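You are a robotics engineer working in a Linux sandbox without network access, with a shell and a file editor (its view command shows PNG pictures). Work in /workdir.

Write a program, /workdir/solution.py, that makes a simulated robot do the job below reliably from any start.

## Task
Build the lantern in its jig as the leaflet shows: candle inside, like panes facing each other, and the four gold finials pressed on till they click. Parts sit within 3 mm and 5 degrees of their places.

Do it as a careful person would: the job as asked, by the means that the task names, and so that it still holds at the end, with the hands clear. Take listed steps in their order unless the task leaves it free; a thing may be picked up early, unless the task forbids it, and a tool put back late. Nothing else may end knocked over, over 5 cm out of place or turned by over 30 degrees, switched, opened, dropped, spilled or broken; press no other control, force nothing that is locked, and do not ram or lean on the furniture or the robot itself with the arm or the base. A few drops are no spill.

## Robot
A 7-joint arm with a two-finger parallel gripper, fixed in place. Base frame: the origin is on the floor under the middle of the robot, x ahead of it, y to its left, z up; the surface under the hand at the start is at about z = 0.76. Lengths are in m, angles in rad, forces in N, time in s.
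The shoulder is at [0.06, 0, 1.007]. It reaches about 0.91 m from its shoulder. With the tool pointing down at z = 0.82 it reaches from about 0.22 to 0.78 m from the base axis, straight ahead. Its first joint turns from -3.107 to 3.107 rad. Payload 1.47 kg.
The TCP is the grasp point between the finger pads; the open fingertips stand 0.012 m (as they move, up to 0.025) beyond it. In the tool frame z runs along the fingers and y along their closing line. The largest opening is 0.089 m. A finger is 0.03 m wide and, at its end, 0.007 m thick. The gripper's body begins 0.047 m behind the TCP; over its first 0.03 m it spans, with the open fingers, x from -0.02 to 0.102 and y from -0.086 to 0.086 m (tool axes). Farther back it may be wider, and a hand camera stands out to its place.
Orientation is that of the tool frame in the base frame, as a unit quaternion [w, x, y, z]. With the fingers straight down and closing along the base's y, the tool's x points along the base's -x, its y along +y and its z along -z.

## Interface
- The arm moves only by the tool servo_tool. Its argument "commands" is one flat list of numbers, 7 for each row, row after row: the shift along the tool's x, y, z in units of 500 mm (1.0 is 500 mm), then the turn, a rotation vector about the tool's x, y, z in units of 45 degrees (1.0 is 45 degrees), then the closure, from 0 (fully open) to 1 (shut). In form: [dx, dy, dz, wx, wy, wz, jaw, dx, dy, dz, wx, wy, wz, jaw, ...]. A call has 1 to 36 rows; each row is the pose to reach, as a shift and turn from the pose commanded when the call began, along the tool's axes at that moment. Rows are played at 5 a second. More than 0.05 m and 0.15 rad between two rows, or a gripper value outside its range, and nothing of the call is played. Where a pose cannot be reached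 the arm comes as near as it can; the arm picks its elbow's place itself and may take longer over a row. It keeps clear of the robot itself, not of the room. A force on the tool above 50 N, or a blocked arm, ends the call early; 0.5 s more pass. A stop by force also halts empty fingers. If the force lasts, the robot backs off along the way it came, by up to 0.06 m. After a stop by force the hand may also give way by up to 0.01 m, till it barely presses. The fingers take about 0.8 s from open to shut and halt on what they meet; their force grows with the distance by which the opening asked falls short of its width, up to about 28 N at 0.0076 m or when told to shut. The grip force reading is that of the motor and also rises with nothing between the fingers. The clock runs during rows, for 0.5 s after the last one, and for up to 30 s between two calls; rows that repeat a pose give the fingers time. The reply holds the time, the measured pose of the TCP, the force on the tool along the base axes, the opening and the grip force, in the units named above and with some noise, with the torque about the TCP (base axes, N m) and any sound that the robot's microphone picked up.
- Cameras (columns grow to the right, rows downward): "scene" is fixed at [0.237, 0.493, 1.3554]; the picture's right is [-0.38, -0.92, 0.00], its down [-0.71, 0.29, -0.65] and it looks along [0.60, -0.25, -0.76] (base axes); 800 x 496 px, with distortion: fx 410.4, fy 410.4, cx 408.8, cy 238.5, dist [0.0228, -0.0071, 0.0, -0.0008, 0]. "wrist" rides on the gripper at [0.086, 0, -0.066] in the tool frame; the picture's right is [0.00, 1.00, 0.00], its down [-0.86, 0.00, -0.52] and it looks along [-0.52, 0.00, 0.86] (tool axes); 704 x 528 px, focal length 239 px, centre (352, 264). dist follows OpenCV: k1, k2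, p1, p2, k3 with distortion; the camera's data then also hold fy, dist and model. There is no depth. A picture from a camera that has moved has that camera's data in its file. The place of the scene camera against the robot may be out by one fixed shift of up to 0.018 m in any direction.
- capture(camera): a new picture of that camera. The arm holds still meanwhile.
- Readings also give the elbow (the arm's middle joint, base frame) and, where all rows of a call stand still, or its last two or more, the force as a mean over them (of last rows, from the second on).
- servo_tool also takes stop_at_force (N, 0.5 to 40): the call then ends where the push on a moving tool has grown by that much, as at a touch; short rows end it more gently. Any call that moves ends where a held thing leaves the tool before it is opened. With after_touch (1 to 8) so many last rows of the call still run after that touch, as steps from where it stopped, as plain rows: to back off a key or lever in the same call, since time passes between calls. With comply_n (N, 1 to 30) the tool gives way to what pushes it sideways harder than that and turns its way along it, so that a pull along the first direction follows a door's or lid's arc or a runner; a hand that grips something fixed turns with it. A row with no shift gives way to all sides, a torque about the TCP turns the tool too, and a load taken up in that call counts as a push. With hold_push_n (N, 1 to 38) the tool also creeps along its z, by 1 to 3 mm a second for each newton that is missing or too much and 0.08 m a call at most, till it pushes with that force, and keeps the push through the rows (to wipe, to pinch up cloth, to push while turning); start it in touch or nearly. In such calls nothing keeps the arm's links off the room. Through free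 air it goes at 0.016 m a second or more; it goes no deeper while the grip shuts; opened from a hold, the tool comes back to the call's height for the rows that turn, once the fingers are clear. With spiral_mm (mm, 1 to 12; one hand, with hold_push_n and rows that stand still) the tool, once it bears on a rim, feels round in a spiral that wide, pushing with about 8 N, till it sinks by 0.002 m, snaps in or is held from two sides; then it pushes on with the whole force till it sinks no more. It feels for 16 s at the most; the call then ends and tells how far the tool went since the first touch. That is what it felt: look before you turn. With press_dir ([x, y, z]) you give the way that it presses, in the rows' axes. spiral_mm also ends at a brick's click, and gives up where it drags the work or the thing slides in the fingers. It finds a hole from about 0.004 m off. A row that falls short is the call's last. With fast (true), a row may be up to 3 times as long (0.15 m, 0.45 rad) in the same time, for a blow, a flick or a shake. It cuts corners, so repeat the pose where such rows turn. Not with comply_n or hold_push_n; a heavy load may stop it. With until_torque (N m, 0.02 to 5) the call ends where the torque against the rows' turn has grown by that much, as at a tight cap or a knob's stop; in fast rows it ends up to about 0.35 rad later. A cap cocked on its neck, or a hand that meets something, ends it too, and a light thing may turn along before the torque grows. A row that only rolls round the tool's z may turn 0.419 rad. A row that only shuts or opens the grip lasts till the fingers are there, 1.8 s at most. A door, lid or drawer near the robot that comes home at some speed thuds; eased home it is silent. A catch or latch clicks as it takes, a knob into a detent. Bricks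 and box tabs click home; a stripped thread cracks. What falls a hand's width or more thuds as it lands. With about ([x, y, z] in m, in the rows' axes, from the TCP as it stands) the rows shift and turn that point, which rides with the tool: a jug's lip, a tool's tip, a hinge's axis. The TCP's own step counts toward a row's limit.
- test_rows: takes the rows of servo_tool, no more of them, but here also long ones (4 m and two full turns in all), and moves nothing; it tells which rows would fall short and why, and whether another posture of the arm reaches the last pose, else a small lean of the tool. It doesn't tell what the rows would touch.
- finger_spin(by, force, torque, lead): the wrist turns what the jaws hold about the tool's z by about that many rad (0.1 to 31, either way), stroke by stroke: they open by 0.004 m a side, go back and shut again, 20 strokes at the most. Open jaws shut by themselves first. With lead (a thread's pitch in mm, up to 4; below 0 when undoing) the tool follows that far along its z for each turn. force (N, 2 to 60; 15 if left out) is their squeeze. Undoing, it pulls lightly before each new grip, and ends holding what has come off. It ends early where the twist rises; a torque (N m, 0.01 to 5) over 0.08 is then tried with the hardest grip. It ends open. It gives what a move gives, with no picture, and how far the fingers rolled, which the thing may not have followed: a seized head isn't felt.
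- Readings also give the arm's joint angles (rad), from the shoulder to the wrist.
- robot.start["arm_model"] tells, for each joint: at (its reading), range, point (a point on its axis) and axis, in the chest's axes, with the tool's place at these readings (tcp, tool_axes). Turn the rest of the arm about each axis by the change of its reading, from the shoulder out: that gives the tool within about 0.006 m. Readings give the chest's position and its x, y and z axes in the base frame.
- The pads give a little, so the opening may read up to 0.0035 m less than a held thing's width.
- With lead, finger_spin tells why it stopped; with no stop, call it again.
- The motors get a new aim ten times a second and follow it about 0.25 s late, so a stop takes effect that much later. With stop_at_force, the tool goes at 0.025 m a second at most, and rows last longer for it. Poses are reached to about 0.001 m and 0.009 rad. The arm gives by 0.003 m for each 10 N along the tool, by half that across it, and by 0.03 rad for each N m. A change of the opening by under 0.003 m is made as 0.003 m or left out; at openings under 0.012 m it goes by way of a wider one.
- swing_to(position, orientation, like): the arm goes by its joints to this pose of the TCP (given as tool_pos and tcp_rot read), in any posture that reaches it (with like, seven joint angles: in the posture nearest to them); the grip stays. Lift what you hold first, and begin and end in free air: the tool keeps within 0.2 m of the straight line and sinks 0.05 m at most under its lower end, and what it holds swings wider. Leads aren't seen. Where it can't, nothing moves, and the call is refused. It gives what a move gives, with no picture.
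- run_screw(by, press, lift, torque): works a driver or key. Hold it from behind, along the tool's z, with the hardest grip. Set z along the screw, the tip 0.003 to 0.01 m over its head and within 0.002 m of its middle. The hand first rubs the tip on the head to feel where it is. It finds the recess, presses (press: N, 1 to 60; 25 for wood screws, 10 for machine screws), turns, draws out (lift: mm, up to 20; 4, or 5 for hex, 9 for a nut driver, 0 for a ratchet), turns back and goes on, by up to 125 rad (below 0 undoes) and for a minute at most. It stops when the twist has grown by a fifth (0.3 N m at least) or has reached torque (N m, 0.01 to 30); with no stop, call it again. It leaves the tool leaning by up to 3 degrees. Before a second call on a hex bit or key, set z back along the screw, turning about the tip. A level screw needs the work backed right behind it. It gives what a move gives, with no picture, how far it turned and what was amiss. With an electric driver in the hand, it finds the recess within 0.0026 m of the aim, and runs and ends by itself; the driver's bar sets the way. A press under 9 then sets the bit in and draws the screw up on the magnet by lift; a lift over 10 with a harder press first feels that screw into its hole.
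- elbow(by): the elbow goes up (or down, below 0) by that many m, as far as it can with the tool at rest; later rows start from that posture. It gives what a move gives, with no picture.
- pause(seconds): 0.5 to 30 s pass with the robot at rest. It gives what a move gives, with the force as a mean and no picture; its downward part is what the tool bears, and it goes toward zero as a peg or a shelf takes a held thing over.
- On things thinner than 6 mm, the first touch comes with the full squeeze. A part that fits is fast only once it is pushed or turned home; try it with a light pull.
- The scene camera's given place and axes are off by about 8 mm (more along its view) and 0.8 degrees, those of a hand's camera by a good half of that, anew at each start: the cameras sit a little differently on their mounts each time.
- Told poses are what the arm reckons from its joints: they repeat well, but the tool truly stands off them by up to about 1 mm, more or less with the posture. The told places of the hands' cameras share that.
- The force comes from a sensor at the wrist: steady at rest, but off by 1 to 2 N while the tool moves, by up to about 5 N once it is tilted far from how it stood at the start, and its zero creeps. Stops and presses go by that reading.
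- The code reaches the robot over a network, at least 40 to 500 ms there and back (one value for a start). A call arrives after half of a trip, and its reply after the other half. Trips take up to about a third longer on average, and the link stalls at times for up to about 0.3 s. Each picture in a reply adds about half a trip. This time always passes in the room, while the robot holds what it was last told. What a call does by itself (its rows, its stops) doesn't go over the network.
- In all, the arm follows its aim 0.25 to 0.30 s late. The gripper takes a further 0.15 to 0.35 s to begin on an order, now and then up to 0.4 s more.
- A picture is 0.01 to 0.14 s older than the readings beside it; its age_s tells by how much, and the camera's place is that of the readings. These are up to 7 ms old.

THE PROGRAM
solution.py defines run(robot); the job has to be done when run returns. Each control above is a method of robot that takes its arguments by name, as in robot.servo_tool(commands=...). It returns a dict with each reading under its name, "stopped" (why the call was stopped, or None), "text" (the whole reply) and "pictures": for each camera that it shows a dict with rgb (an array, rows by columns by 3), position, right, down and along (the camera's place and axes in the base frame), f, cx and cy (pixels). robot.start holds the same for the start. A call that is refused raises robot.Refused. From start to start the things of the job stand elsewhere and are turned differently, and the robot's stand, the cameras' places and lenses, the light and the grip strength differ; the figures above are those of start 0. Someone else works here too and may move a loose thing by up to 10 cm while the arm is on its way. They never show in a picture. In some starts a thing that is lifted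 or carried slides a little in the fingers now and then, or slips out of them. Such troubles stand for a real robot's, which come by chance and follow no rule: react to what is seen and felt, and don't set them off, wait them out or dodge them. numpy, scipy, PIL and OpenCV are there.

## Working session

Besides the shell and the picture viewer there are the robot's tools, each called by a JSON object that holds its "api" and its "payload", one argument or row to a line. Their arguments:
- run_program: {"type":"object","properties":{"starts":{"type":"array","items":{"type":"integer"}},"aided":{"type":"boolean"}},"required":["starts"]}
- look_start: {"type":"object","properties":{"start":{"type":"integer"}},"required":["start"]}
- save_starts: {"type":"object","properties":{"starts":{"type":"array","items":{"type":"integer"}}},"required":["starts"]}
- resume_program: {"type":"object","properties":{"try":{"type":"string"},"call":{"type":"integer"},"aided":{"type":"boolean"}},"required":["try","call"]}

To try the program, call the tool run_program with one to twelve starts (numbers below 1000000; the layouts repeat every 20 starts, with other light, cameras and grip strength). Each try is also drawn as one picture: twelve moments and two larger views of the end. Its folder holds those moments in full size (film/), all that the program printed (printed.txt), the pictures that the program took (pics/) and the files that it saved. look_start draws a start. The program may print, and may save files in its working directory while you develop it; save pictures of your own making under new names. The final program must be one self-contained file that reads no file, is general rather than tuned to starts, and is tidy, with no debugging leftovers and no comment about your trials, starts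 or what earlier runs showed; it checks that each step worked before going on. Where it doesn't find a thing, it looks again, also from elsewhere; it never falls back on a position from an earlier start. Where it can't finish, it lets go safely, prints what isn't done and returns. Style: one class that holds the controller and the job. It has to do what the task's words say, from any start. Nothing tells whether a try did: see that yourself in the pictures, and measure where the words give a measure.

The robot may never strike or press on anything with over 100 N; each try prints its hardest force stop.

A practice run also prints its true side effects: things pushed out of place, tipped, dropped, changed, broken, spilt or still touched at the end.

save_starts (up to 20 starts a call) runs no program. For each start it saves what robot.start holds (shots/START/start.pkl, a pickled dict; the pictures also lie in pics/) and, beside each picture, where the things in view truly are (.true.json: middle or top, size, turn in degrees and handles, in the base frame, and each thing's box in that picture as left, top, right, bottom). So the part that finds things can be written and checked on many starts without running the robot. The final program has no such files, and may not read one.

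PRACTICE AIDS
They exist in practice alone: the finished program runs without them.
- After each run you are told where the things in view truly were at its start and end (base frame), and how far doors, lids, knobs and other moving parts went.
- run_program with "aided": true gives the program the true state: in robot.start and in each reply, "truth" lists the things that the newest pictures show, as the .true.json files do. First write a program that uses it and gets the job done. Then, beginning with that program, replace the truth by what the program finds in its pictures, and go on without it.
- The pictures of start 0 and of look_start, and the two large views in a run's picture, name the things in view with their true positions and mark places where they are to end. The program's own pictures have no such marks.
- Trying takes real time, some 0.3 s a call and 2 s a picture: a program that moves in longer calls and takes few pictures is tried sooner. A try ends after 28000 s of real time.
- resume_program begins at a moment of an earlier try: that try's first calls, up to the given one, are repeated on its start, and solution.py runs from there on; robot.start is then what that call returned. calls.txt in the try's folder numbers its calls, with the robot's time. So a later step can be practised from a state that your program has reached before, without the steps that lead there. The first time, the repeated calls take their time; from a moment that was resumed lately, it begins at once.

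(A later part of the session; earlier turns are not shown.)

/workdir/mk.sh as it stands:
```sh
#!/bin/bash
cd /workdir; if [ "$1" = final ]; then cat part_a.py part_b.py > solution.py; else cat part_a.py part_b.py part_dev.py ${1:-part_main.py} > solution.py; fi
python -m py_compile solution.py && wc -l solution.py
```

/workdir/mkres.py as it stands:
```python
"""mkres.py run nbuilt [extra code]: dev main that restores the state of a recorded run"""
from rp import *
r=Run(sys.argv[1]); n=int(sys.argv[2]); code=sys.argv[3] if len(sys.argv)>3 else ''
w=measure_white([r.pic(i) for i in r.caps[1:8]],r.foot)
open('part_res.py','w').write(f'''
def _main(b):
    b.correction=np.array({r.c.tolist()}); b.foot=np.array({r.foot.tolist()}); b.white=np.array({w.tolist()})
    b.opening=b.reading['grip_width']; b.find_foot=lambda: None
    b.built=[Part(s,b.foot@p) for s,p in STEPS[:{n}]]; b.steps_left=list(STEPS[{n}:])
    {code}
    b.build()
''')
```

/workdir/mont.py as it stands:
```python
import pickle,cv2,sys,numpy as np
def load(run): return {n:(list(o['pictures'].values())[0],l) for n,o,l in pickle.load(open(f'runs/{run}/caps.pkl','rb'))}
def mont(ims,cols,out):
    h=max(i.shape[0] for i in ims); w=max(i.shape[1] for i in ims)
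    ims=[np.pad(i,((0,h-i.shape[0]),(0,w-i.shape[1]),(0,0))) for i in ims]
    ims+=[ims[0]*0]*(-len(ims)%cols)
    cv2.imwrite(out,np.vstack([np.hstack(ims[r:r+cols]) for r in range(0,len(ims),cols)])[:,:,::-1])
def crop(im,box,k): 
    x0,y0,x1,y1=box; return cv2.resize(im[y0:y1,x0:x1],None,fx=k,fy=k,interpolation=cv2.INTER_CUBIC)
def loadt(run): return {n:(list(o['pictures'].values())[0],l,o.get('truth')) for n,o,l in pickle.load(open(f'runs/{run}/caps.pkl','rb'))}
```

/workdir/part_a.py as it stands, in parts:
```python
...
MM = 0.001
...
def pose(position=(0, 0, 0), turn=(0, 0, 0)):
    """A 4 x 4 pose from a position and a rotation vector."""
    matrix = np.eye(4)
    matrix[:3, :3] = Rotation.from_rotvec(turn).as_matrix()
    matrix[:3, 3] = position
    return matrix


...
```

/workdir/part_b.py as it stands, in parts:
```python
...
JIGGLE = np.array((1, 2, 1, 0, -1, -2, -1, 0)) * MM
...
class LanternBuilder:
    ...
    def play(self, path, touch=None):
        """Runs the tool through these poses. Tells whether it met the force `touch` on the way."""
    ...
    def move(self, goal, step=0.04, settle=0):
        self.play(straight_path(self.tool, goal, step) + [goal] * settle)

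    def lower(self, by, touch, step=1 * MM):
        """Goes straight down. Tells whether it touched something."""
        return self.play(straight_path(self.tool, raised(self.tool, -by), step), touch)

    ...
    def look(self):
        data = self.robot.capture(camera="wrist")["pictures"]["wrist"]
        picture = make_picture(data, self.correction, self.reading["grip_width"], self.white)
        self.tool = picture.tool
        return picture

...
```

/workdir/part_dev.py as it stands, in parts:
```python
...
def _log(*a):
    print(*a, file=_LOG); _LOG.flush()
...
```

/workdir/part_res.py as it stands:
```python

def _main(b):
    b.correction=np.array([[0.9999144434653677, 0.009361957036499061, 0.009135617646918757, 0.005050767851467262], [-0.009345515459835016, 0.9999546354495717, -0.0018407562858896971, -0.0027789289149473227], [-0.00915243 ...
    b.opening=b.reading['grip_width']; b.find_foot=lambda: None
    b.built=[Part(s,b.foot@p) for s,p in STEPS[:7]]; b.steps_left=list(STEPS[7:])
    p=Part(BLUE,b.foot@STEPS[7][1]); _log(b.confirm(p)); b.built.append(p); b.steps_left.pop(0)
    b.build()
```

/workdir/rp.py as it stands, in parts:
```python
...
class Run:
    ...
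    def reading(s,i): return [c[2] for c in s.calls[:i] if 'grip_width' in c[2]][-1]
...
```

```bash
cd /workdir && cat runs/014_start42/log.txt | cut -c1-150; python - <<'E'
import pickle,glob,cv2,numpy as np
from mont import crop
c=pickle.load(open('runs/014_start42/calls.pkl','rb'))
for i,(n,kw,o) in enumerate(c):
    if n=='capture': print(i+1,[(t['name'][:4],tuple(int(round(v)) for v in (np.array(t['centre'])-[.47,-.08,.87])*1e3),t['tilt'],int(t['yaw'])) for t in o['truth'] if ('post' in t['name'] or 'pane' in t['name']) and abs(t['centre'][1]+.08)<.07])
    elif i<24: print('   ',i+1,[o.get(k) for k in ('tool_pos','wrist_force','grip_width','grasp_force')],str(o.get('stopped'))[:20])
fs=sorted(glob.glob('runs/014_start42/pics/*wrist.png')); print(fs)
ims=[crop(cv2.imread(f),(222,90,482,350),2.5) for f in fs[-4:]]
cv2.imwrite('v/o.png',np.vstack([np.hstack(ims[:2]),np.hstack(ims[2:])]))
E
```

```text
      lean [4.  0.5]
      lean [-2.5  3.5]
      lean [ 1. -0.]
      lean [-5.  0.]
[9 t491 p4] centre_pin LEAN [4.  0.5]
[15 t506 p4] centre_pin LEAN [-2.5  3.5]
[21 t519 p4] centre_pin LEAN [-5.  0.]
      lean [4.  0.5]
      lean [-2.5  3.5]
      lean [ 0.5 -0. ]
      lean [-5. -1.]
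[30 t539 p25] centre_pin LEAN [4.  0.5]
[36 t553 p25] centre_pin LEAN [-2.5  3.5]
[42 t567 p25] centre_pin LEAN [-5. -1.]
      lean [3.5 1.5]
      lean [-2.5  4. ]
      lean [0. 0.]
      lean [-5.5 -1.5]
[51 t586 p46] centre_pin LEAN [3.5 1.5]
[57 t600 p46] centre_pin LEAN [-2.5  4. ]
[63 t614 p46] centre_pin LEAN [-5.5 -1.5]
      lean [3.5 0.5]
      lean [-2.5  3. ]
      lean [ 0.5 -0. ]
      lean [-5.5 -1.5]
[72 t633 p67] centre_pin LEAN [3.5 0.5]
[78 t648 p67] centre_pin LEAN [-2.5  3. ]
[84 t663 p67] centre_pin LEAN [-5.5 -1.5]
    1 [[0.4707, -0.1269, 0.9947], [-0.7, 0.7, -0.5], 0.0179, 0.0] None
    2 [[0.41, -0.0797, 0.9955], [-0.9, 1.0, 0.0], 0.0179, 0.2] None
    3 [[0.4105, -0.0801, 0.9958], [-0.9, 0.7, 0.0], 0.0179, 0.1] None
4 [('groo', (53, -48, 5), 5, -90), ('groo', (52, 48, 5), 4, -180), ('groo', (-53, -48, 5), 5, -90), ('groo', (-48, 48, 4), 0, 0), ('pink', (52, 0, 0), 4, 91), ('blue', (-1, -47, 1), 1, -180), ('blue', (0, 49, 0), 0, 0)]
    5 [[0.5185, -0.0324, 0.9954], [-0.7, 0.7, 0.0], 0.04, 0.0] None
    6 [[0.5181, -0.0323, 0.9717], [-0.8, 0.6, 0.2], 0.04, 0.0] None
    7 [[0.5185, -0.0325, 0.9519], [-0.6, 1.0, 0.1], 0.04, 0.1] None
    8 [[0.5184, -0.0325, 0.9518], [-0.6, 0.9, 0.3], 0.012, 0.2] None
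    9 [[0.5184, -0.0325, 0.9518], [-0.8, 1.0, 0.2], 0.04, 0.0] None
    10 [[0.5189, -0.0322, 0.9957], [-0.7, 0.4, 0.1], 0.04, 0.1] None
    11 [[0.518, -0.1284, 0.9951], [-0.8, 0.8, 0.2], 0.04, 0.0] None
    12 [[0.5181, -0.1283, 0.9716], [-0.5, 0.5, 0.2], 0.04, 0.2] None
    13 [[0.5182, -0.1286, 0.9522], [-0.8, 0.7, 0.2], 0.04, 0.0] None
    14 [[0.5184, -0.1285, 0.9514], [-0.6, 0.6, 0.2], 0.012, 0.1] None
    15 [[0.5184, -0.1285, 0.9514], [-0.6, 0.7, 0.2], 0.04, 0.1] None
    16 [[0.5178, -0.1287, 0.9948], [-1.0, 0.7, 0.0], 0.04, 0.0] None
    17 [[0.4217, -0.1277, 0.9954], [-0.9, 0.3, -0.1], 0.04, 0.0] None
    18 [[0.4219, -0.1281, 0.9714], [-0.6, 0.6, 0.1], 0.04, 0.1] None
    19 [[0.422, -0.1281, 0.9517], [-0.6, 0.6, 0.4], 0.04, 0.0] None
    20 [[0.4219, -0.1282, 0.9519], [-1.5, 0.9, 0.3], 0.012, 0.0] None
    21 [[0.4219, -0.1281, 0.9519], [-0.7, 0.7, 0.3], 0.04, 0.1] None
    22 [[0.4217, -0.1281, 0.9951], [-0.7, 0.7, 0.2], 0.04, 0.1] None
    23 [[0.4101, -0.0799, 0.9968], [-0.7, 1.1, 0.5], 0.04, 0.1] None
    24 [[0.4103, -0.0797, 0.9972], [-0.8, 0.7, 0.4], 0.04, 0.0] None
25 [('groo', (54, -47, 5), 5, -90), ('groo', (52, 49, 5), 4, -180), ('groo', (-52, -48, 6), 5, -90), ('groo', (-48, 48, 4), 0, 0), ('pink', (53, 1, 0), 4, 91), ('blue', (0, -48, 2), 3, -179), ('blue', (0, 49, 0), 0, 0)]
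46 [('groo', (53, -46, 6), 5, -90), ('groo', (52, 50, 5), 4, -180), ('groo', (-53, -49, 6), 5, -90), ('groo', (-48, 48, 4), 0, 0), ('pink', (52, 2, 0), 4, 91), ('blue', (0, -48, 3), 3, -178), ('blue', (0, 49, 0), 0, 0)]
67 [('groo', (53, -46, 6), 5, -90), ('groo', (52, 49, 5), 3, -180), ('groo', (-53, -49, 6), 5, -90), ('groo', (-48, 48, 4), 0, 0), ('pink', (52, 2, 0), 4, 91), ('blue', (0, -48, 3), 3, -178), ('blue', (0, 49, 0), 0, 0)]
['runs/014_start42/pics/265_wrist.png', 'runs/014_start42/pics/288_wrist.png', 'runs/014_start42/pics/311_wrist.png', 'runs/014_start42/pics/333_wrist.png']
```

View /workdir/v/o.png

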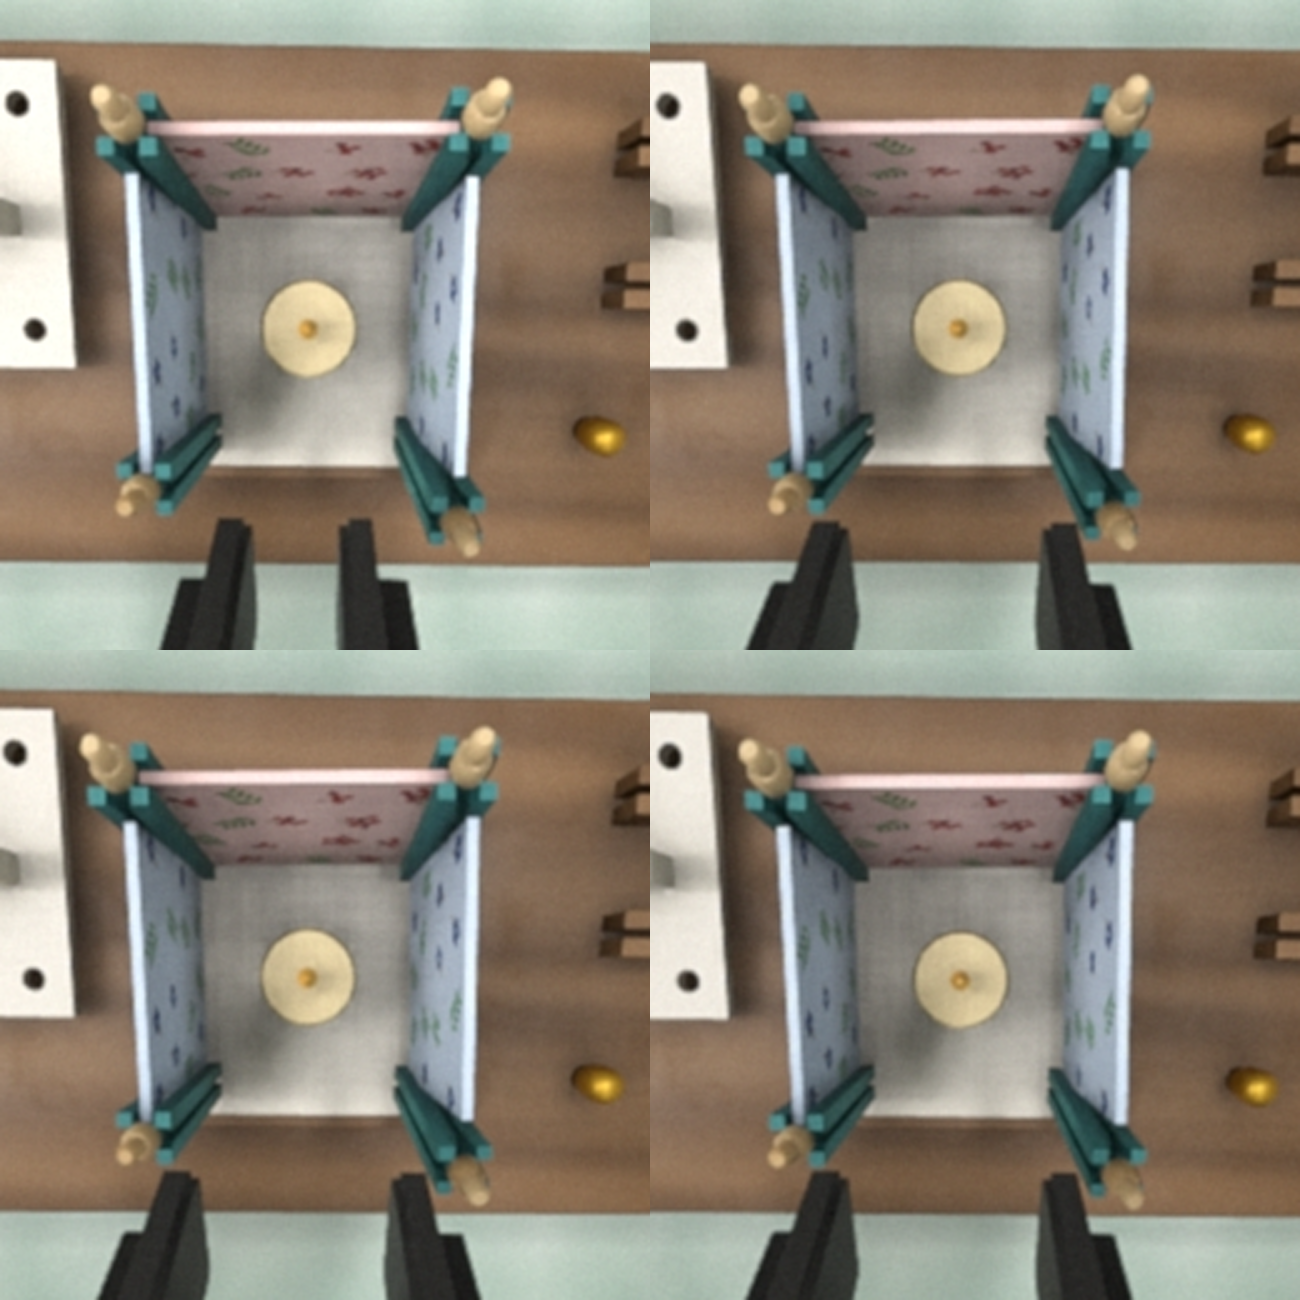

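```bash
cd /workdir && cat > jig.txt <<'E'
b.opening=0; b.tool=b.look().tool; top=b.tool.copy()
    for jig in (0,2,3):
        for off in (-3,-2,-1,0,1,2,3):
            s=top@pose((0,off*MM,0)); b.move(s,step=.01,settle=1)
            t1=b.lower(47*MM,5,2*MM)
            if jig and not t1: b.play([b.tool@pose((0,a*jig/2,0)) for a in JIGGLE])
            t2=t1 or b.lower(63*MM,5,3*MM)
            keep=b.tool.copy(); b.look(); b.tool=keep
            _log(jig,off,t1,t2,round((b.tool[2,3]-top[2,3])*1e3+135),b.reading['wrist_force'],[(t['name'][:4],tuple(int(round(v)) for v in (np.array(t['centre'])-[.47,-.08,.87])*1e3),t['tilt']) for t in b.robot.truth if ('post' in t['name'] or 'blue' in t['name']) and abs(t['centre'][1]+.128)<.02])
            b.move(s,step=.01,settle=1)
    return
E
python mkres.py 013_start42 7 "$(cat jig.txt)" && ./mk.sh part_res.py
```

```text
1115 solution.py
```

{"api": "resume_program", "payload": {
  "try": "013_start42",
  "call": 216,
  "aided": true
}}

```text
start 42: the program ran to its end; ended at 717 s after 101 calls; force stops 0; side effects: ln pane is still touched; picture: runs/015_start42/film.png
truly, at the start (base frame, m): battery candle middle [0.395, 0.095, 0.832], turned -90.0 degrees; grooved post middle [0.435, 0.285, 0.866], turned -90.0 degrees; grooved post middle [0.435, 0.215, 0.866], turned -90.0 degrees; grooved post middle [0.51, 0.285, 0.866], turned -90.0 degrees; grooved post middle [0.51, 0.215, 0.866], turned -90.0 degrees; pink lantern pane middle [0.55, -0.255, 0.848], turned -90.0 degrees; blue lantern pane middle [0.55, -0.375, 0.848], turned -90.0 degrees; blue lantern pane middle [0.49, -0.255, 0.848], turned -90.0 degrees; pink lantern pane middle [0.49, -0.375, 0.848], turned -90.0 degrees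; lantern top frame middle [0.515, 0.095, 0.83], turned -90.0 degrees; gilt finial middle [0.42, -0.22, 0.818], turned -90.0 degrees; gilt finial middle [0.42, -0.282, 0.818], turned -90.0 degrees; gilt finial middle [0.42, -0.344, 0.818], turned -90.0 degrees; gilt finial middle [0.42, -0.406, 0.818], turned -90.0 degrees; lantern foot middle [0.47, -0.08, 0.811], turned -90.0 degrees; lantern work board middle [0.47, -0.08, 0.792], turned -90.0 degrees
truly, at the end (base frame, m): battery candle middle [0.47, -0.08, 0.848], turned -90.0 degrees; grooved post middle [0.518, -0.128, 0.874], turned -90.0 degrees; grooved post middle [0.518, -0.031, 0.874], turned -180.0 degrees; grooved post middle [0.422, -0.128, 0.874], turned -91.0 degrees; grooved post middle [0.422, -0.032, 0.874], turned 0.0 degrees; pink lantern pane middle [0.518, -0.079, 0.87], turned 91.0 degrees; blue lantern pane middle [0.471, -0.129, 1.005], turned -180.0 degrees; blue lantern pane middle [0.47, -0.031, 0.87], turned 0.0 degrees; pink lantern pane middle [0.49, -0.375, 0.848], turned -90.0 degrees; lantern top frame middle [0.515, 0.095, 0.83], turned -90.0 degrees; gilt finial middle [0.42, -0.22, 0.818], turned -90.0 degrees; gilt finial middle [0.42, -0.282, 0.818], turned -90.0 degrees; gilt finial middle [0.42, -0.344, 0.818], turned -90.0 degrees; gilt finial middle [0.42, -0.406, 0.818], turned -90.0 degrees; lantern foot middle [0.47, -0.08, 0.811], turned -90.0 degrees; lantern work board middle [0.47, -0.08, 0.792], turned -90.0 degrees
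truly, parts that move: drying box door turns from 0 (shut) to 110 (open) degrees: 0 at the start, 0 to 0 on the way, 0 at the end; drying box knob turns from -35 (shut) to 35 (open) degrees: -35 at the start, -35 to -35 on the way, -35 at the end
calls 101 t 716.5 real 366
```

```bash
cd /workdir && cat runs/015_start42/log.txt | cut -c1-190
```

```text
0 -3 True True 100 [-0.7, 0.9, 0.4] [('groo', (48, -48, 4), 0), ('groo', (-48, -47, 4), 0), ('blue', (2, -44, 100), 1)]
0 -2 True True 100 [-0.9, 0.6, 0.9] [('groo', (49, -48, 5), 1), ('groo', (-48, -47, 4), 0), ('blue', (2, -45, 100), 1)]
0 -1 True True 100 [-0.8, 0.6, 0.3] [('groo', (49, -48, 5), 1), ('groo', (-48, -47, 4), 0), ('blue', (1, -46, 100), 1)]
0 0 False False 25 [-1.3, 1.0, -0.1] [('groo', (53, -48, 5), 5), ('groo', (-48, -47, 5), 0), ('blue', (0, -47, 25), 1)]
0 1 False False 25 [-1.1, 0.8, 0.0] [('groo', (49, -48, 5), 0), ('groo', (-48, -48, 5), 0), ('blue', (0, -48, 25), 1)]
0 2 False False 25 [-1.1, 0.7, 0.2] [('groo', (49, -48, 5), 1), ('groo', (-48, -49, 5), 1), ('blue', (1, -49, 25), 1)]
0 3 False False 25 [-1.0, 0.9, 0.3] [('groo', (49, -49, 5), 1), ('groo', (-48, -49, 5), 1), ('blue', (1, -49, 25), 1)]
2 -3 True True 100 [-1.3, 0.9, 1.1] [('groo', (49, -48, 5), 0), ('groo', (-48, -48, 4), 0), ('blue', (1, -44, 100), 1)]
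2 -2 True True 100 [-1.3, 0.8, 1.3] [('groo', (49, -48, 5), 0), ('groo', (-48, -48, 4), 0), ('blue', (1, -45, 100), 1)]
2 -1 True True 100 [-1.1, 1.0, 1.0] [('groo', (49, -48, 5), 0), ('groo', (-48, -48, 4), 0), ('blue', (1, -46, 100), 1)]
2 0 True True 99 [-1.2, 0.4, 0.2] [('groo', (49, -48, 5), 0), ('groo', (-48, -48, 4), 0), ('blue', (1, -47, 100), 1)]
2 1 False False 25 [-1.4, 0.2, 0.2] [('groo', (48, -48, 5), 0), ('groo', (-48, -48, 5), 0), ('blue', (0, -48, 26), 1)]
2 2 False False 25 [-1.0, 0.6, 0.2] [('groo', (49, -48, 5), 1), ('groo', (-48, -48, 5), 1), ('blue', (1, -49, 26), 1)]
2 3 False False 25 [-0.9, 1.1, 0.1] [('groo', (49, -49, 5), 1), ('groo', (-48, -49, 5), 2), ('blue', (0, -50, 25), 1)]
3 -3 True True 100 [-0.9, 0.8, 0.4] [('groo', (48, -48, 4), 0), ('groo', (-48, -48, 4), 0), ('blue', (2, -44, 100), 1)]
3 -2 True True 100 [-1.2, 0.7, 1.0] [('groo', (48, -48, 4), 0), ('groo', (-48, -48, 4), 0), ('blue', (1, -45, 100), 1)]
3 -1 True True 100 [-1.4, 0.5, 0.8] [('groo', (49, -48, 5), 1), ('groo', (-48, -48, 4), 0), ('blue', (2, -46, 100), 1)]
3 0 True True 100 [-1.2, 0.6, 0.0] [('groo', (49, -48, 5), 0), ('groo', (-48, -48, 4), 0), ('blue', (1, -47, 100), 1)]
3 1 False False 25 [-0.8, 0.7, 0.2] [('groo', (49, -48, 5), 0), ('groo', (-48, -47, 4), 0), ('blue', (1, -47, 25), 1)]
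3 2 False False 25 [-0.7, 0.3, 0.2] [('groo', (48, -48, 5), 1), ('groo', (-48, -48, 5), 0), ('blue', (0, -49, 25), 1)]
3 3 False False 25 [-1.0, 0.4, 0.5] [('groo', (49, -49, 5), 1), ('groo', (-48, -49, 5), 1), ('blue', (1, -49, 25), 1)]
```

```bash
cd /workdir && cat mk.sh && wc -l part_*.py && cat part_a.py
```

```text
#!/bin/bash
cd /workdir; if [ "$1" = final ]; then cat part_a.py part_b.py > solution.py; else cat part_a.py part_b.py part_dev.py ${1:-part_main.py} > solution.py; fi
python -m py_compile solution.py && wc -l solution.py
   565 part_a.py
   336 part_a_old.py
   506 part_a_v1.py
   533 part_a_v2.py
   466 part_b.py
   379 part_b_v1.py
   433 part_b_v2.py
    67 part_dev.py
     1 part_main.py
    17 part_res.py
  3303 total
"""Builds the papered lantern: candle, posts, panes, top frame and finials, in the leaflet's order.

The hand camera is first calibrated on the lantern's foot. Every part is then found by its colour, measured by
fitting its outline, measured again in the fingers, lined up over its place and lowered by touch.
"""
from collections import Counter
from dataclasses import dataclass
from types import SimpleNamespace

import cv2
import numpy as np
from scipy.ndimage import gaussian_filter1d
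from scipy.optimize import least_squares
from scipy.spatial.transform import Rotation

MM = 0.001
DEG = np.pi / 180
QUARTER = np.pi / 2


# ---------------------------------------------------------------------------------------------- geometry

def pose(position=(0, 0, 0), turn=(0, 0, 0)):
    """A 4 x 4 pose from a position and a rotation vector."""
    matrix = np.eye(4)
    matrix[:3, :3] = Rotation.from_rotvec(turn).as_matrix()
    matrix[:3, 3] = position
    return matrix


def upright(position, yaw):
    return pose(position, (0, 0, yaw))


def shifted(matrix, by):
    return pose(by) @ matrix


def raised(matrix, by):
    return shifted(matrix, (0, 0, by))


def at_height(matrix, z):
    return raised(matrix, z - matrix[2, 3])


def inverse(matrix):
    return np.linalg.inv(matrix)


def carry(matrix, points):
    return np.asarray(points) @ matrix[:3, :3].T + matrix[:3, 3]


def rotvec(matrix):
    return Rotation.from_matrix(matrix[:3, :3]).as_rotvec()


def heading(matrix):
    return np.arctan2(matrix[1, 0], matrix[0, 0])


def apart(first, second):
    return np.linalg.norm(first[:3, 3] - second[:3, 3])


def unit(vectors):
    return vectors / np.maximum(np.linalg.norm(vectors, axis=-1, keepdims=True), 1e-12)


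def grid(*axes):
    return np.stack(np.meshgrid(*axes, indexing="ij"), -1).reshape(-1, len(axes))


def box(x, y, z):
    """The corners of a box with these half widths in x and y and this span in z, all in mm."""
    return grid((-x, x), (-y, y), z) * MM


def lathe(*profile):
    """Points on a round body given as (radius, height) pairs in mm."""
    angle = np.arange(32) * np.pi / 16
    return np.array([(r * np.cos(a), r * np.sin(a), z) for r, z in profile for a in angle]) * MM


def square_rim(centre, half, count, hole=False):
    """Points on a level square's edges with their normals, which point away from the material."""
    along = np.linspace(-1, 1, count + 2)[1:-1]
    side = np.array([(half, u * half, 0, 1, 0, 0) for u in along])
    turns = [pose(turn=(0, 0, k * QUARTER)) for k in range(4)]
    points = np.vstack([carry(turn, side[:, :3]) for turn in turns])
    normals = np.vstack([carry(turn, side[:, 3:]) for turn in turns])
    return np.hstack([(points + centre) * MM, -normals if hole else normals])


def round_hole(centre, radius, count):
    normals = np.array([(np.cos(a), np.sin(a), 0) for a in np.arange(count) * 2 * np.pi / count])
    return np.hstack([(radius * normals + centre) * MM, -normals])


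# ---------------------------------------------------------------------------------------------- the kit
# A part's origin is the middle of the face that it stands on; the foot's is the middle of its top. The fingers
# close along a part's y.

CORNERS = np.array([(48, 48, 0), (48, -48, 0), (-48, 48, 0), (-48, -48, 0)])
FOOT_RIM = np.vstack([square_rim((0, 0, 0), 65, 16)] + [square_rim(c, 5.5, 3, hole=True) for c in CORNERS])
FRAME_RIM = np.vstack([square_rim((0, 0, 8), 65, 16)] + [round_hole(c + (0, 0, 8), 5.7, 12) for c in CORNERS])
WAX = lathe((19, 0), (19, 45), (18, 46))
FLAME = lathe((1.5, 47), (2.9, 51.3), (3.2, 52.8), (2.7, 56), (0.6, 63.5))
SHAFT = box(8, 8, (0, 100))
PIN = lathe((5, 100), (5, 107), (3, 116), (1.6, 118))
TENON = box(5, 5, (-13, 0))
SHEET = box(43, 1.5, (0, 96))
HANDLE = box(45, 7, (8, 44))
CAP = lathe((8.2, 1.5), (9, 2.5), (9, 14.5), (8.3, 17.2), (6.4, 19.5), (3.4, 21), (0.5, 21.5))
BOARD_LEVEL, TABLE_LEVEL = -22 * MM, -62 * MM


@dataclass(eq=False)
class Shape:
    """One kind of part: how it looks and how it is handled."""
    name: str
    colour: str                 # the colour of its body
    solids: list                # convex pieces that together hold the part: the body, then what stands on it
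    outlines: tuple = ()        # (colour, convex piece) pairs whose outline shows in pictures
    rim: np.ndarray = None      # level edges of a white plate
    probes: np.ndarray = None   # points that show the body's colour from every side
    turns: int = 4              # in how many turns about the upright it fits its place
    rest: float = 0.0           # the level at which it waits, from the foot's top
    grip: float = 0.0           # the height of the TCP over its origin
    width: float = 0.0          # its width between the fingers
    entry: float = 0.0          # how far above its place it begins to engage
    leeway: float = 0.0         # how high it may stand and still be in
    hover: float = 12 * MM      # the gap under it while it is lined up
    skirt: float = -1.0         # the height up to which shade or a holder spoils its outline

    @property
    def hang(self):
        """How far it reaches below the TCP."""
        return self.grip - min(solid[:, 2].min() for solid in self.solids)


ROUND = 12
FOOT = Shape("foot", "white", [box(73, 73, (-22, -6)), box(65, 65, (-22, 0))], rim=FOOT_RIM)
CANDLE = Shape("candle", "cream", [WAX, FLAME], [("cream", WAX), ("gold", FLAME)],
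               probes=grid((-11, 11), (-11, 11), (24, 44)) * MM, turns=ROUND,
               rest=BOARD_LEVEL, grip=36 * MM, width=38 * MM, entry=6 * MM, leeway=3.5 * MM, skirt=5 * MM)
POST = Shape("post", "teal", [SHAFT, PIN, TENON], [("teal", SHAFT)],
             probes=grid((-4, 4), (-4, 4), (5, 35, 65, 90)) * MM,
             rest=-8 * MM, grip=86 * MM, width=16 * MM, entry=13 * MM, leeway=6 * MM)
PINK, BLUE = (Shape(colour + " pane", colour, [SHEET], [(colour, SHEET)],
                    probes=grid((-39, -13, 13, 39), (0,), (32, 52, 72, 90)) * MM, turns=2,
                    rest=BOARD_LEVEL, grip=90 * MM, width=3 * MM, entry=100 * MM, leeway=36 * MM,
                    hover=35 * MM, skirt=40 * MM)
              for colour in ("pink", "blue"))
PANES = PINK, BLUE
FRAME = Shape("top frame", "white", [box(65, 65, (0, 8)), HANDLE], rim=FRAME_RIM, turns=2,
              rest=-14 * MM, grip=39 * MM, width=14 * MM, entry=18 * MM, leeway=4.5 * MM)
FINIAL = Shape("finial", "gold", [CAP], [("gold", CAP)], probes=grid((-4, 4), (-4, 4), (9, 16)) * MM, turns=ROUND,
               rest=-14 * MM, grip=30 * MM, width=18 * MM, entry=10 * MM, leeway=5 * MM)

# The leaflet's steps: each part with its place on the foot, whose x points away from the robot.
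STEPS = ([(CANDLE, upright((0, 0, -6 * MM), 0))]
         + [(POST, upright(corner * MM, 0)) for corner in CORNERS]
         + [(PINK, upright((48 * MM, 0, 0), QUARTER)), (BLUE, upright((0, 48 * MM, 0), 0)),
            (BLUE, upright((0, -48 * MM, 0), 0)), (PINK, upright((-48 * MM, 0, 0), QUARTER))]
         + [(FRAME, upright((0, 0, 100 * MM), QUARTER))]
         + [(FINIAL, upright((corner + (0, 0, 108)) * MM, 0)) for corner in CORNERS])

# Colours as spans of log(red / green), log(blue / green) and brightness, all against the foot's white.
COLOURS = {
    "white": ((-0.08, 0.08), (-0.12, 0.1), (0.4, 1.6)),
    "teal": ((-3.0, -0.27), (-0.25, 0.3), (0.05, 0.8)),
    "gold": ((-0.05, 0.7), (-4.0, -0.58), (0.08, 1.5)),
    "cream": ((-0.06, 0.125), (-0.55, -0.1), (0.22, 1.5)),
    "pink": ((0.04, 0.8), (-0.035, 0.22), (0.15, 1.5)),
    "blue": ((-0.5, 0.0), (0.06, 0.7), (0.15, 1.5)),
}
BOARD_COLOUR = np.array((0.544, 0.445, 0.369))


# ---------------------------------------------------------------------------------------------- the robot

MOUNT = pose((0.0864, 0, -0.0657), (0, -31.12 * DEG, 0)) @ pose(turn=(0, 0, QUARTER))
FULL_OPENING = 0.0887
SHOULDER = np.array([0.06, 0, 1.007])
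FULL_STRETCH = 0.63


def hand(position, yaw, lean=0.0):
    """A tool pose with the fingers down, the camera toward yaw and the fingers leant toward the camera's side."""
    return upright(position, yaw) @ pose(turn=(0, -lean, 0)) @ pose(turn=(np.pi, 0, 0))


def told_pose(reading):
    w, x, y, z = reading["tcp_rot"]
    return pose(reading["tool_pos"], Rotation.from_quat((x, y, z, w)).as_rotvec())


def quaternion(tool):
    return np.roll(Rotation.from_matrix(tool[:3, :3]).as_quat(), 1).tolist()


def stretch(tool):
    """How far the wrist has to be from the shoulder for this tool pose."""
    offset = carry(tool, (0, 0, -0.247)) - SHOULDER
    along = offset @ tool[:3, 2]
    return np.hypot(np.linalg.norm(np.cross(offset, tool[:3, 2])) - 0.076, along)


def straight_path(start, goal, step):
    """Poses on the way to the goal; the turn about the upright never passes through the wrist's limit."""
    swing = heading(goal) - heading(start)
    tilt = rotvec(inverse(start) @ upright((0, 0, 0), -swing) @ goal)
    shift = goal[:3, 3] - start[:3, 3]
    count = int(max(np.linalg.norm(shift) / step, (abs(swing) + np.linalg.norm(tilt)) / 0.13)) + 1
    path = []
    for share in np.arange(1, count + 1) / count:
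        path.append(upright((0, 0, 0), share * swing) @ start @ pose(turn=share * tilt))
        path[-1][:3, 3] = start[:3, 3] + share * shift
    return path


def hand_points(opening):
    """Points that fill the fingers, their links, the gripper's body and its camera, in the tool frame."""
    half = opening / 2 / MM
    blocks = (((-15, 15), (half, half + 12), (-12, 25)), ((-17, 17), (half, half + 24), (-26, -12)),
              ((-17, 17), (half, half + 44), (-47, -35)), ((-20, 110), (0, 55), (-77, -47)),
              ((-75, 110), (0, 55), (-130, -77)))
    side = np.vstack([grid(np.linspace(*x, 12), np.linspace(*y, 5), np.linspace(*z, 4)) for x, y, z in blocks]) * MM
    return np.vstack([side, side * (1, -1, 1)])


def clearance(points, parts):
    """The least distance from these points to the boxes round the parts."""
    gaps = [1.0]
    for part in parts:
        local = carry(inverse(part.pose), points)
        for solid in part.shape.solids:
            outside = np.maximum(np.maximum(solid.min(0) - local, local - solid.max(0)), 0)
            gaps.append(np.linalg.norm(outside, axis=1).min())
    return min(gaps)


def finger_reach(opening):
    """How far the fingertips stand beyond the TCP."""
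    return np.interp(opening, (0, 0.018, 0.044, 0.07, FULL_OPENING), (0.0255, 0.0253, 0.0232, 0.018, 0.012))


def finger_solids(opening):
    """Convex pieces round both fingers and their links, in the tool frame."""
    tip, half = finger_reach(opening), opening / 2
    rings = ((0.009, tip), (0.015, tip - 0.03), (0.022, tip - 0.048), (0.045, tip - 0.062), (0.045, -0.06))
    pieces = []
    for side in (-1, 1):
        levels = [grid((-0.017, 0.017), (side * half, side * (half + thick)), (z,)) for thick, z in rings]
        pieces += [np.vstack(pair) for pair in zip(levels, levels[1:])]
    return pieces


# ---------------------------------------------------------------------------------------------- pictures

def make_picture(data, correction, opening, white):
    told = np.eye(4)
    told[:3, :3] = Rotation.from_matrix(np.column_stack([data["right"], data["down"], data["along"]])).as_matrix()
    told[:3, 3] = data["position"]
    return SimpleNamespace(
        rgb=cv2.GaussianBlur(data["rgb"].astype(np.float32), (0, 0), 0.6), told=told, camera=told @ correction,
        tool=told @ inverse(MOUNT), f=data["f"], centre=np.array([data["cx"], data["cy"]]) - 0.5,
        opening=opening, white=white, tints={})


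def project(picture, points, camera=None):
    camera = picture.camera if camera is None else camera
    local = (points - camera[:3, 3]) @ camera[:3, :3]
    return picture.f * local[..., :2] / np.maximum(local[..., 2:], 0.01) + picture.centre


def read(image, pixels):
    """Bilinear values of an image at these pixels; beyond its border they are zero."""
    flat = pixels.reshape(-1, 2).astype(np.float32)
    rows = -(-len(flat) // 1024)
    values = cv2.remap(image, np.resize(flat, (rows, 1024, 2)), None, cv2.INTER_LINEAR)
    return values.reshape(rows * 1024, -1)[:len(flat)].reshape(pixels.shape[:-1] + image.shape[2:])


def tint(picture, colour):
    """How well each pixel matches one of the kit's colours, from 0 to 1."""
    if colour not in picture.tints:
        rgb = (cv2.GaussianBlur(picture.rgb, (0, 0), 0.6) + 2) / picture.white
        measures = np.log(rgb[..., 0] / rgb[..., 1]), np.log(rgb[..., 2] / rgb[..., 1]), rgb.mean(2)
        match = 1.0
        for measure, (low, high) in zip(measures, COLOURS[colour]):
            match = match * np.clip(np.minimum(measure - low, high - measure) / 0.06 + 0.5, 0, 1)
        picture.tints[colour] = match.astype(np.float32)
    return picture.tints[colour]


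def paint(mask, picture, solid, value):
    """Fills the pixels of the mask that a convex solid (base frame) covers in the picture."""
    corners = np.round(16 * np.clip(project(picture, solid), -2000, 2000)).astype(np.int32)
    cv2.fillConvexPoly(mask, cv2.convexHull(corners), value, shift=4)


def clear_view(picture, solids=(), margin=3):
    """A mask of the pixels that neither the gripper nor these convex solids (base frame) cover."""
    height, width = picture.rgb.shape[:2]
    mask = np.zeros((height, width), np.uint8)
    mask[3:int(0.9 * height), 3:width - 3] = 1
    for solid in [carry(picture.tool, piece) for piece in finger_solids(picture.opening)] + list(solids):
        paint(mask, picture, solid, 0)
    return cv2.erode(mask, np.ones((2 * margin + 1,) * 2, np.uint8)).astype(np.float32)


def coverage(views, shape, poses):
    """For each pose, how much more of the shape's colour than of other colours its body would cover."""
    scores = np.zeros(len(poses))
    for picture, mask in views:
        evidence = (tint(picture, shape.colour) - 0.4) * mask
        for index, placed in enumerate(poses):
            body = np.zeros(mask.shape, np.uint8)
            for solid, value in zip(shape.solids, (1, 0)):
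                paint(body, picture, carry(placed, solid), value)
            scores[index] += cv2.mean(evidence, body)[0] * cv2.countNonZero(body)
    return scores


def climb(views, shape, guess, strides, pivot=(0, 0, 0)):
    """The pose of best coverage near the guess; strides are the first steps along and about the shape's axes."""
    moves = np.array([sign * move for move in np.diag(strides) if move.any() for sign in (1, -1)])
    placed = guess
    for scale in (1, 0.5, 0.25):
        steps = [np.eye(4)] + [pose(pivot) @ pose(move[:3], move[3:]) @ inverse(pose(pivot)) for move in scale * moves]
        for _ in range(12):
            best = coverage(views, shape, [placed @ step for step in steps]).argmax()
            placed = placed @ steps[best]
            if best == 0:
                break
    return placed


def outline(picture, placed, solid):
    """Points of a convex solid that lie on its outline in the picture, with the outline's outward normals."""
    pixels = project(picture, carry(placed, solid))
    order = cv2.convexHull(pixels.astype(np.float32), returnPoints=False).ravel()
    points, normals, run = [], [], 0.0
    for a, b in zip(order, np.roll(order, -1)):
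        edge = pixels[b] - pixels[a]
        length = np.linalg.norm(edge)
        run += length
        if run < 2 or length < 0.3:
            continue
        run, count = 0.0, int(np.clip(length / 2, 1, 14))
        normal = np.array([edge[1], -edge[0]]) / length
        normal *= np.sign(normal @ (pixels[a] - pixels.mean(0)))
        points += [solid[a] + (solid[b] - solid[a]) * (k + 1) / (count + 1) for k in range(count)]
        normals += [normal] * count
    return np.reshape(points, (-1, 3)), np.reshape(normals, (-1, 2))


def rim_normals(picture, placed, rim):
    points, outward = rim[:, :3], rim[:, 3:]
    pixels = project(picture, carry(placed, points))
    along = project(picture, carry(placed, points + 0.1 * MM * np.cross(outward, (0, 0, 1)))) - pixels
    across = project(picture, carry(placed, points + 0.1 * MM * outward)) - pixels
    normals = unit(along[:, ::-1] * (1, -1))
    return normals * np.sign((normals * across).sum(1, keepdims=True))


def find_edges(picture, pixels, normals, colour, reach):
    """Searches along each normal for where the colour (or, with none, the brightness) ends."""
    offsets = np.arange(-reach - 2, reach + 2.01, 0.25)
    line = pixels[:, None] + offsets[:, None] * normals[:, None]
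    beside = (normals[:, ::-1] * (0.7, -0.7))[:, None]
    profile = sum(read(picture.rgb, line + k * beside) for k in (-1, 0, 1)) / 3
    slope = 4 * gaussian_filter1d(profile, 2.5, axis=1, order=1)
    if colour is None:
        steepness = score = -slope.mean(2)
        least = 6.0
    else:
        match = read(tint(picture, colour), line)
        steepness = np.sqrt((slope ** 2).mean(2))
        score = np.sqrt(steepness) * (np.roll(match, 7, 1) - np.roll(match, -7, 1))
        least = 0.55
    peaks = (steepness >= np.roll(steepness, 1, 1)) & (steepness > np.roll(steepness, -1, 1))
    score = score * peaks * (np.abs(offsets) <= reach)
    best = np.argmax(score / (1 + 0.5 * (offsets / reach) ** 2), 1).clip(1, len(offsets) - 2)
    rows = np.arange(len(best))
    before, top, after = (steepness[rows, best + k] for k in (-1, 0, 1))
    offset = offsets[best] + 0.125 * np.clip((before - after) / np.minimum(before - 2 * top + after, -1e-6), -2, 2)
    return pixels + offset[:, None] * normals, score[rows, best] > least


def match_edges(picture, mask, shape, placed, reach):
    """Pairs a shape's visible edge points with edges in the picture; also tells how many were looked for."""
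    groups = [(colour,) + outline(picture, placed, solid) for colour, solid in shape.outlines]
    if shape.rim is not None:
        groups.append((None, shape.rim[:, :3], rim_normals(picture, placed, shape.rim)))
    pairs, sought = [], 0
    for colour, points, normals in groups:
        pixels = project(picture, carry(placed, points))
        seen = (read(mask, pixels) > 0.5) & (points[:, 2] > shape.skirt)
        if seen.any():
            edges, found = find_edges(picture, pixels[seen], normals[seen], colour, reach)
            pairs.append(np.hstack([points[seen], edges, normals[seen]])[found])
            sought += seen.sum()
    return np.vstack(pairs) if pairs else np.zeros((0, 7)), sought


def edge_errors(picture, pairs, placed, camera=None):
    return ((project(picture, carry(placed, pairs[:, :3]), camera) - pairs[:, 3:5]) * pairs[:, 5:]).sum(1)


def soften(errors, scale):
    """Turns errors into ones whose squares grow only slowly for outliers."""
    return np.sign(errors) * scale * np.sqrt(np.log1p((errors / scale) ** 2))


def fit_shape(views, shape, guess, spread, axes=None, reaches=(8, 4, 2)):
    """Fits a shape's pose to (picture, mask) views.

    spread gives the expected error of the guess: three shifts and three turns, along and about the axes (the
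    guess's own, if none are given). The result also tells what share of the visible outline was matched.
    """
    axes = guess if axes is None else axes
    spread, local = np.asarray(spread, float), inverse(axes) @ guess
    free = np.flatnonzero(spread)

    def place(values):
        change = np.zeros(6)
        change[free] = values[:-1] * spread[free]
        return axes @ pose(change[:3], change[3:]) @ local

    def errors(values):
        placed = place(values)
        return np.concatenate([edge_errors(view[0], pairs, placed) + 0.3 * values[-1]
                               for view, (pairs, _) in zip(views, matches)])

    values = np.zeros(len(free) + 1)
    for reach in reaches:
        matches = [match_edges(picture, mask, shape, place(values), reach) for picture, mask in views]
        values = least_squares(lambda v: np.r_[soften(errors(v), max(0.5, reach / 3)) / 0.5, v], values,
                               method="lm", max_nfev=100).x
    matched = int((np.abs(errors(values)) < 1).sum())
    sought = sum(count for _, count in matches)
    return SimpleNamespace(pose=place(values), matched=matched, share=matched / max(sought, 1))


def fit_camera(pictures, foot):
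    """The hand camera's offset from its told place and the foot's pose, from many pictures of the foot."""
    spread = np.array([8 * MM] * 3 + [1 * DEG] * 3 + [20 * MM] * 3 + [5 * DEG, 0.4])

    def unpack(values):
        v = values * spread
        return pose(v[:3], v[3:6]), foot @ upright(v[6:9], v[9]), v[10]

    def errors(values):
        correction, placed, bias = unpack(values)
        return np.concatenate([edge_errors(picture, pairs, placed, picture.told @ correction) + bias
                               for picture, (pairs, _) in zip(pictures, matches)])

    values = np.zeros(len(spread))
    masks = [clear_view(picture, margin=10) for picture in pictures]
    for reach in (36, 26, 18, 10, 6, 3, 2, 2):
        correction, placed, _ = unpack(values)
        for picture in pictures:
            picture.camera = picture.told @ correction
        matches = [match_edges(picture, mask, FOOT, placed, reach) for picture, mask in zip(pictures, masks)]
        values = least_squares(lambda v: np.r_[soften(errors(v), max(0.4, reach / 4)) / 0.4, v], values,
                               method="lm", max_nfev=200).x
    correction, placed, _ = unpack(values)
    share = (np.abs(errors(values)) < 1).sum() / max(sum(count for _, count in matches), 1)
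    return correction, placed, share


def measure_white(pictures, foot):
    """The foot's colour; where the pictures are too bright to show it, it is reckoned from the board's."""
    def median(points):
        return np.median(np.vstack([read(picture.rgb, project(picture, carry(foot, points))) for picture in pictures]), 0)

    white = median(grid((-0.035, 0.035), np.linspace(-0.035, 0.035, 9), (0,)))
    board = median(grid(np.linspace(-0.08, 0.08, 17), (-0.095, 0.095), (BOARD_LEVEL,)))
    return white if white.max() < 245 else board / BOARD_COLOUR


def find_plate(picture, z, bore):
    """The likeliest pose of a white plate with four corner holes and a middle hole of radius bore, and its score."""
    xs, ys = np.arange(0.1, 0.9, 2 * MM), np.arange(-0.7, 0.7, 2 * MM)
    plan = read(picture.rgb.mean(2), project(picture, grid(xs, ys, (z,)))).reshape(len(xs), len(ys))
    span = np.arange(-52, 53) * 2.0
    best = 0.0, np.eye(4)
    for yaw in np.arange(-45, 45, 3) * DEG:
        local = np.abs(carry(upright((0, 0, 0), -yaw), grid(span, span, (0,)))[:, :2]).reshape(len(span), -1, 2)
        white = (local.max(2) < 65) & (np.abs(local - 48).max(2) > 5.5) & (np.linalg.norm(local, axis=2) >= bore)
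        weights = (local.max(2) < 72) / (local.max(2) < 72).sum()
        pattern = white - (weights * white).sum()
        pattern /= np.sqrt((weights * pattern ** 2).sum())
        variance = cv2.filter2D(plan ** 2, -1, weights) - cv2.filter2D(plan, -1, weights) ** 2
        scores = cv2.filter2D(plan, -1, weights * pattern) / np.sqrt(np.maximum(variance, 100))
        row, column = np.unravel_index(scores.argmax(), scores.shape)
        if scores[row, column] > best[0]:
            best = scores[row, column], upright((xs[row], ys[column], z), yaw)
    return best


def along_handle(pictures, frame):
    """The frame's pose, turned so that its x runs along the handle, which shows white across the middle hole."""
    def contrast(placed):
        hole = carry(placed, lathe(*[(radius, 8) for radius in range(6, 30, 3)]))
        total = 0.0
        for picture in pictures:
            pixels = project(picture, hole)
            hidden = 1 - read(clear_view(picture, [carry(placed, HANDLE)], margin=0), pixels)
            total += np.cov(hidden, read(picture.rgb.mean(2), pixels))[0, 1]
        return total

    return max((frame, frame @ upright((0, 0, 0), QUARTER)), key=contrast)


def colour_peaks(views, shape, foot):
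    """Poses on and round the board at which a waiting part of this shape would show its colour best."""
    places = grid(np.arange(-0.225, 0.226, 3 * MM), np.arange(-0.5, 0.501, 3 * MM), (shape.rest,))
    places = carry(foot, places[np.abs(places[:, :2]).max(1) > 0.075])
    matches = [tint(picture, shape.colour) * mask for picture, mask in views]
    matches = [match - cv2.blur(match, (121, 121)) for match in matches]
    peaks = []
    for yaw in heading(foot) + np.array((0, QUARTER) if shape.turns == 2 else (0,)):
        probes = carry(upright((0, 0, 0), yaw), shape.probes)
        scores = [np.mean([read(match, project(picture, places + probe)) for probe in probes], 0)
                  for (picture, _), match in zip(views, matches)]
        scores = np.sort(scores, 0)[-3:].mean(0)
        for _ in range(8):
            best = scores.argmax()
            if scores[best] < 0.3:
                break
            peaks.append(upright(places[best], yaw))
            scores[np.linalg.norm(places - places[best], axis=1) < 0.03] = 0
    return peaks


def standing_spread(shape, shift):
    """The spread for fitting a part that stands upright at a known level."""
    return shift, shift, 0, 0, 0, 0 if shape.turns == ROUND else shift / 0.06


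def fit_standing(views, shape, guess):
    """Fits a part that stands upright near the guess: first by its colour, then by its outline."""
    if shape is not FRAME:
        guess = climb(views, shape, guess, (8 * MM, 8 * MM, 0, 0, 0, 0))
    return fit_shape(views, shape, guess, standing_spread(shape, 5 * MM))


def find_parts(views, shape, foot):
    """Poses of the parts of this shape that stand waiting, the surest first."""
    pictures = [picture for picture, _ in views]
    if shape is FRAME:
        plates = [find_plate(picture, foot[2, 3] + shape.rest + 8 * MM, 31) for picture in pictures]
        guesses = [raised(plate, -8 * MM) for score, plate in plates if score > 0.5 and apart(plate, foot) > 0.1]
    else:
        guesses = colour_peaks(views, shape, foot)
    found = []
    for fit in sorted((fit_standing(views, shape, guess) for guess in guesses), key=lambda fit: -fit.share):
        if fit.share > 0.4 and all(apart(fit.pose, other) > 0.03 for other in found):
            found.append(along_handle(pictures, fit.pose) if shape is FRAME else fit.pose)
    return found
```

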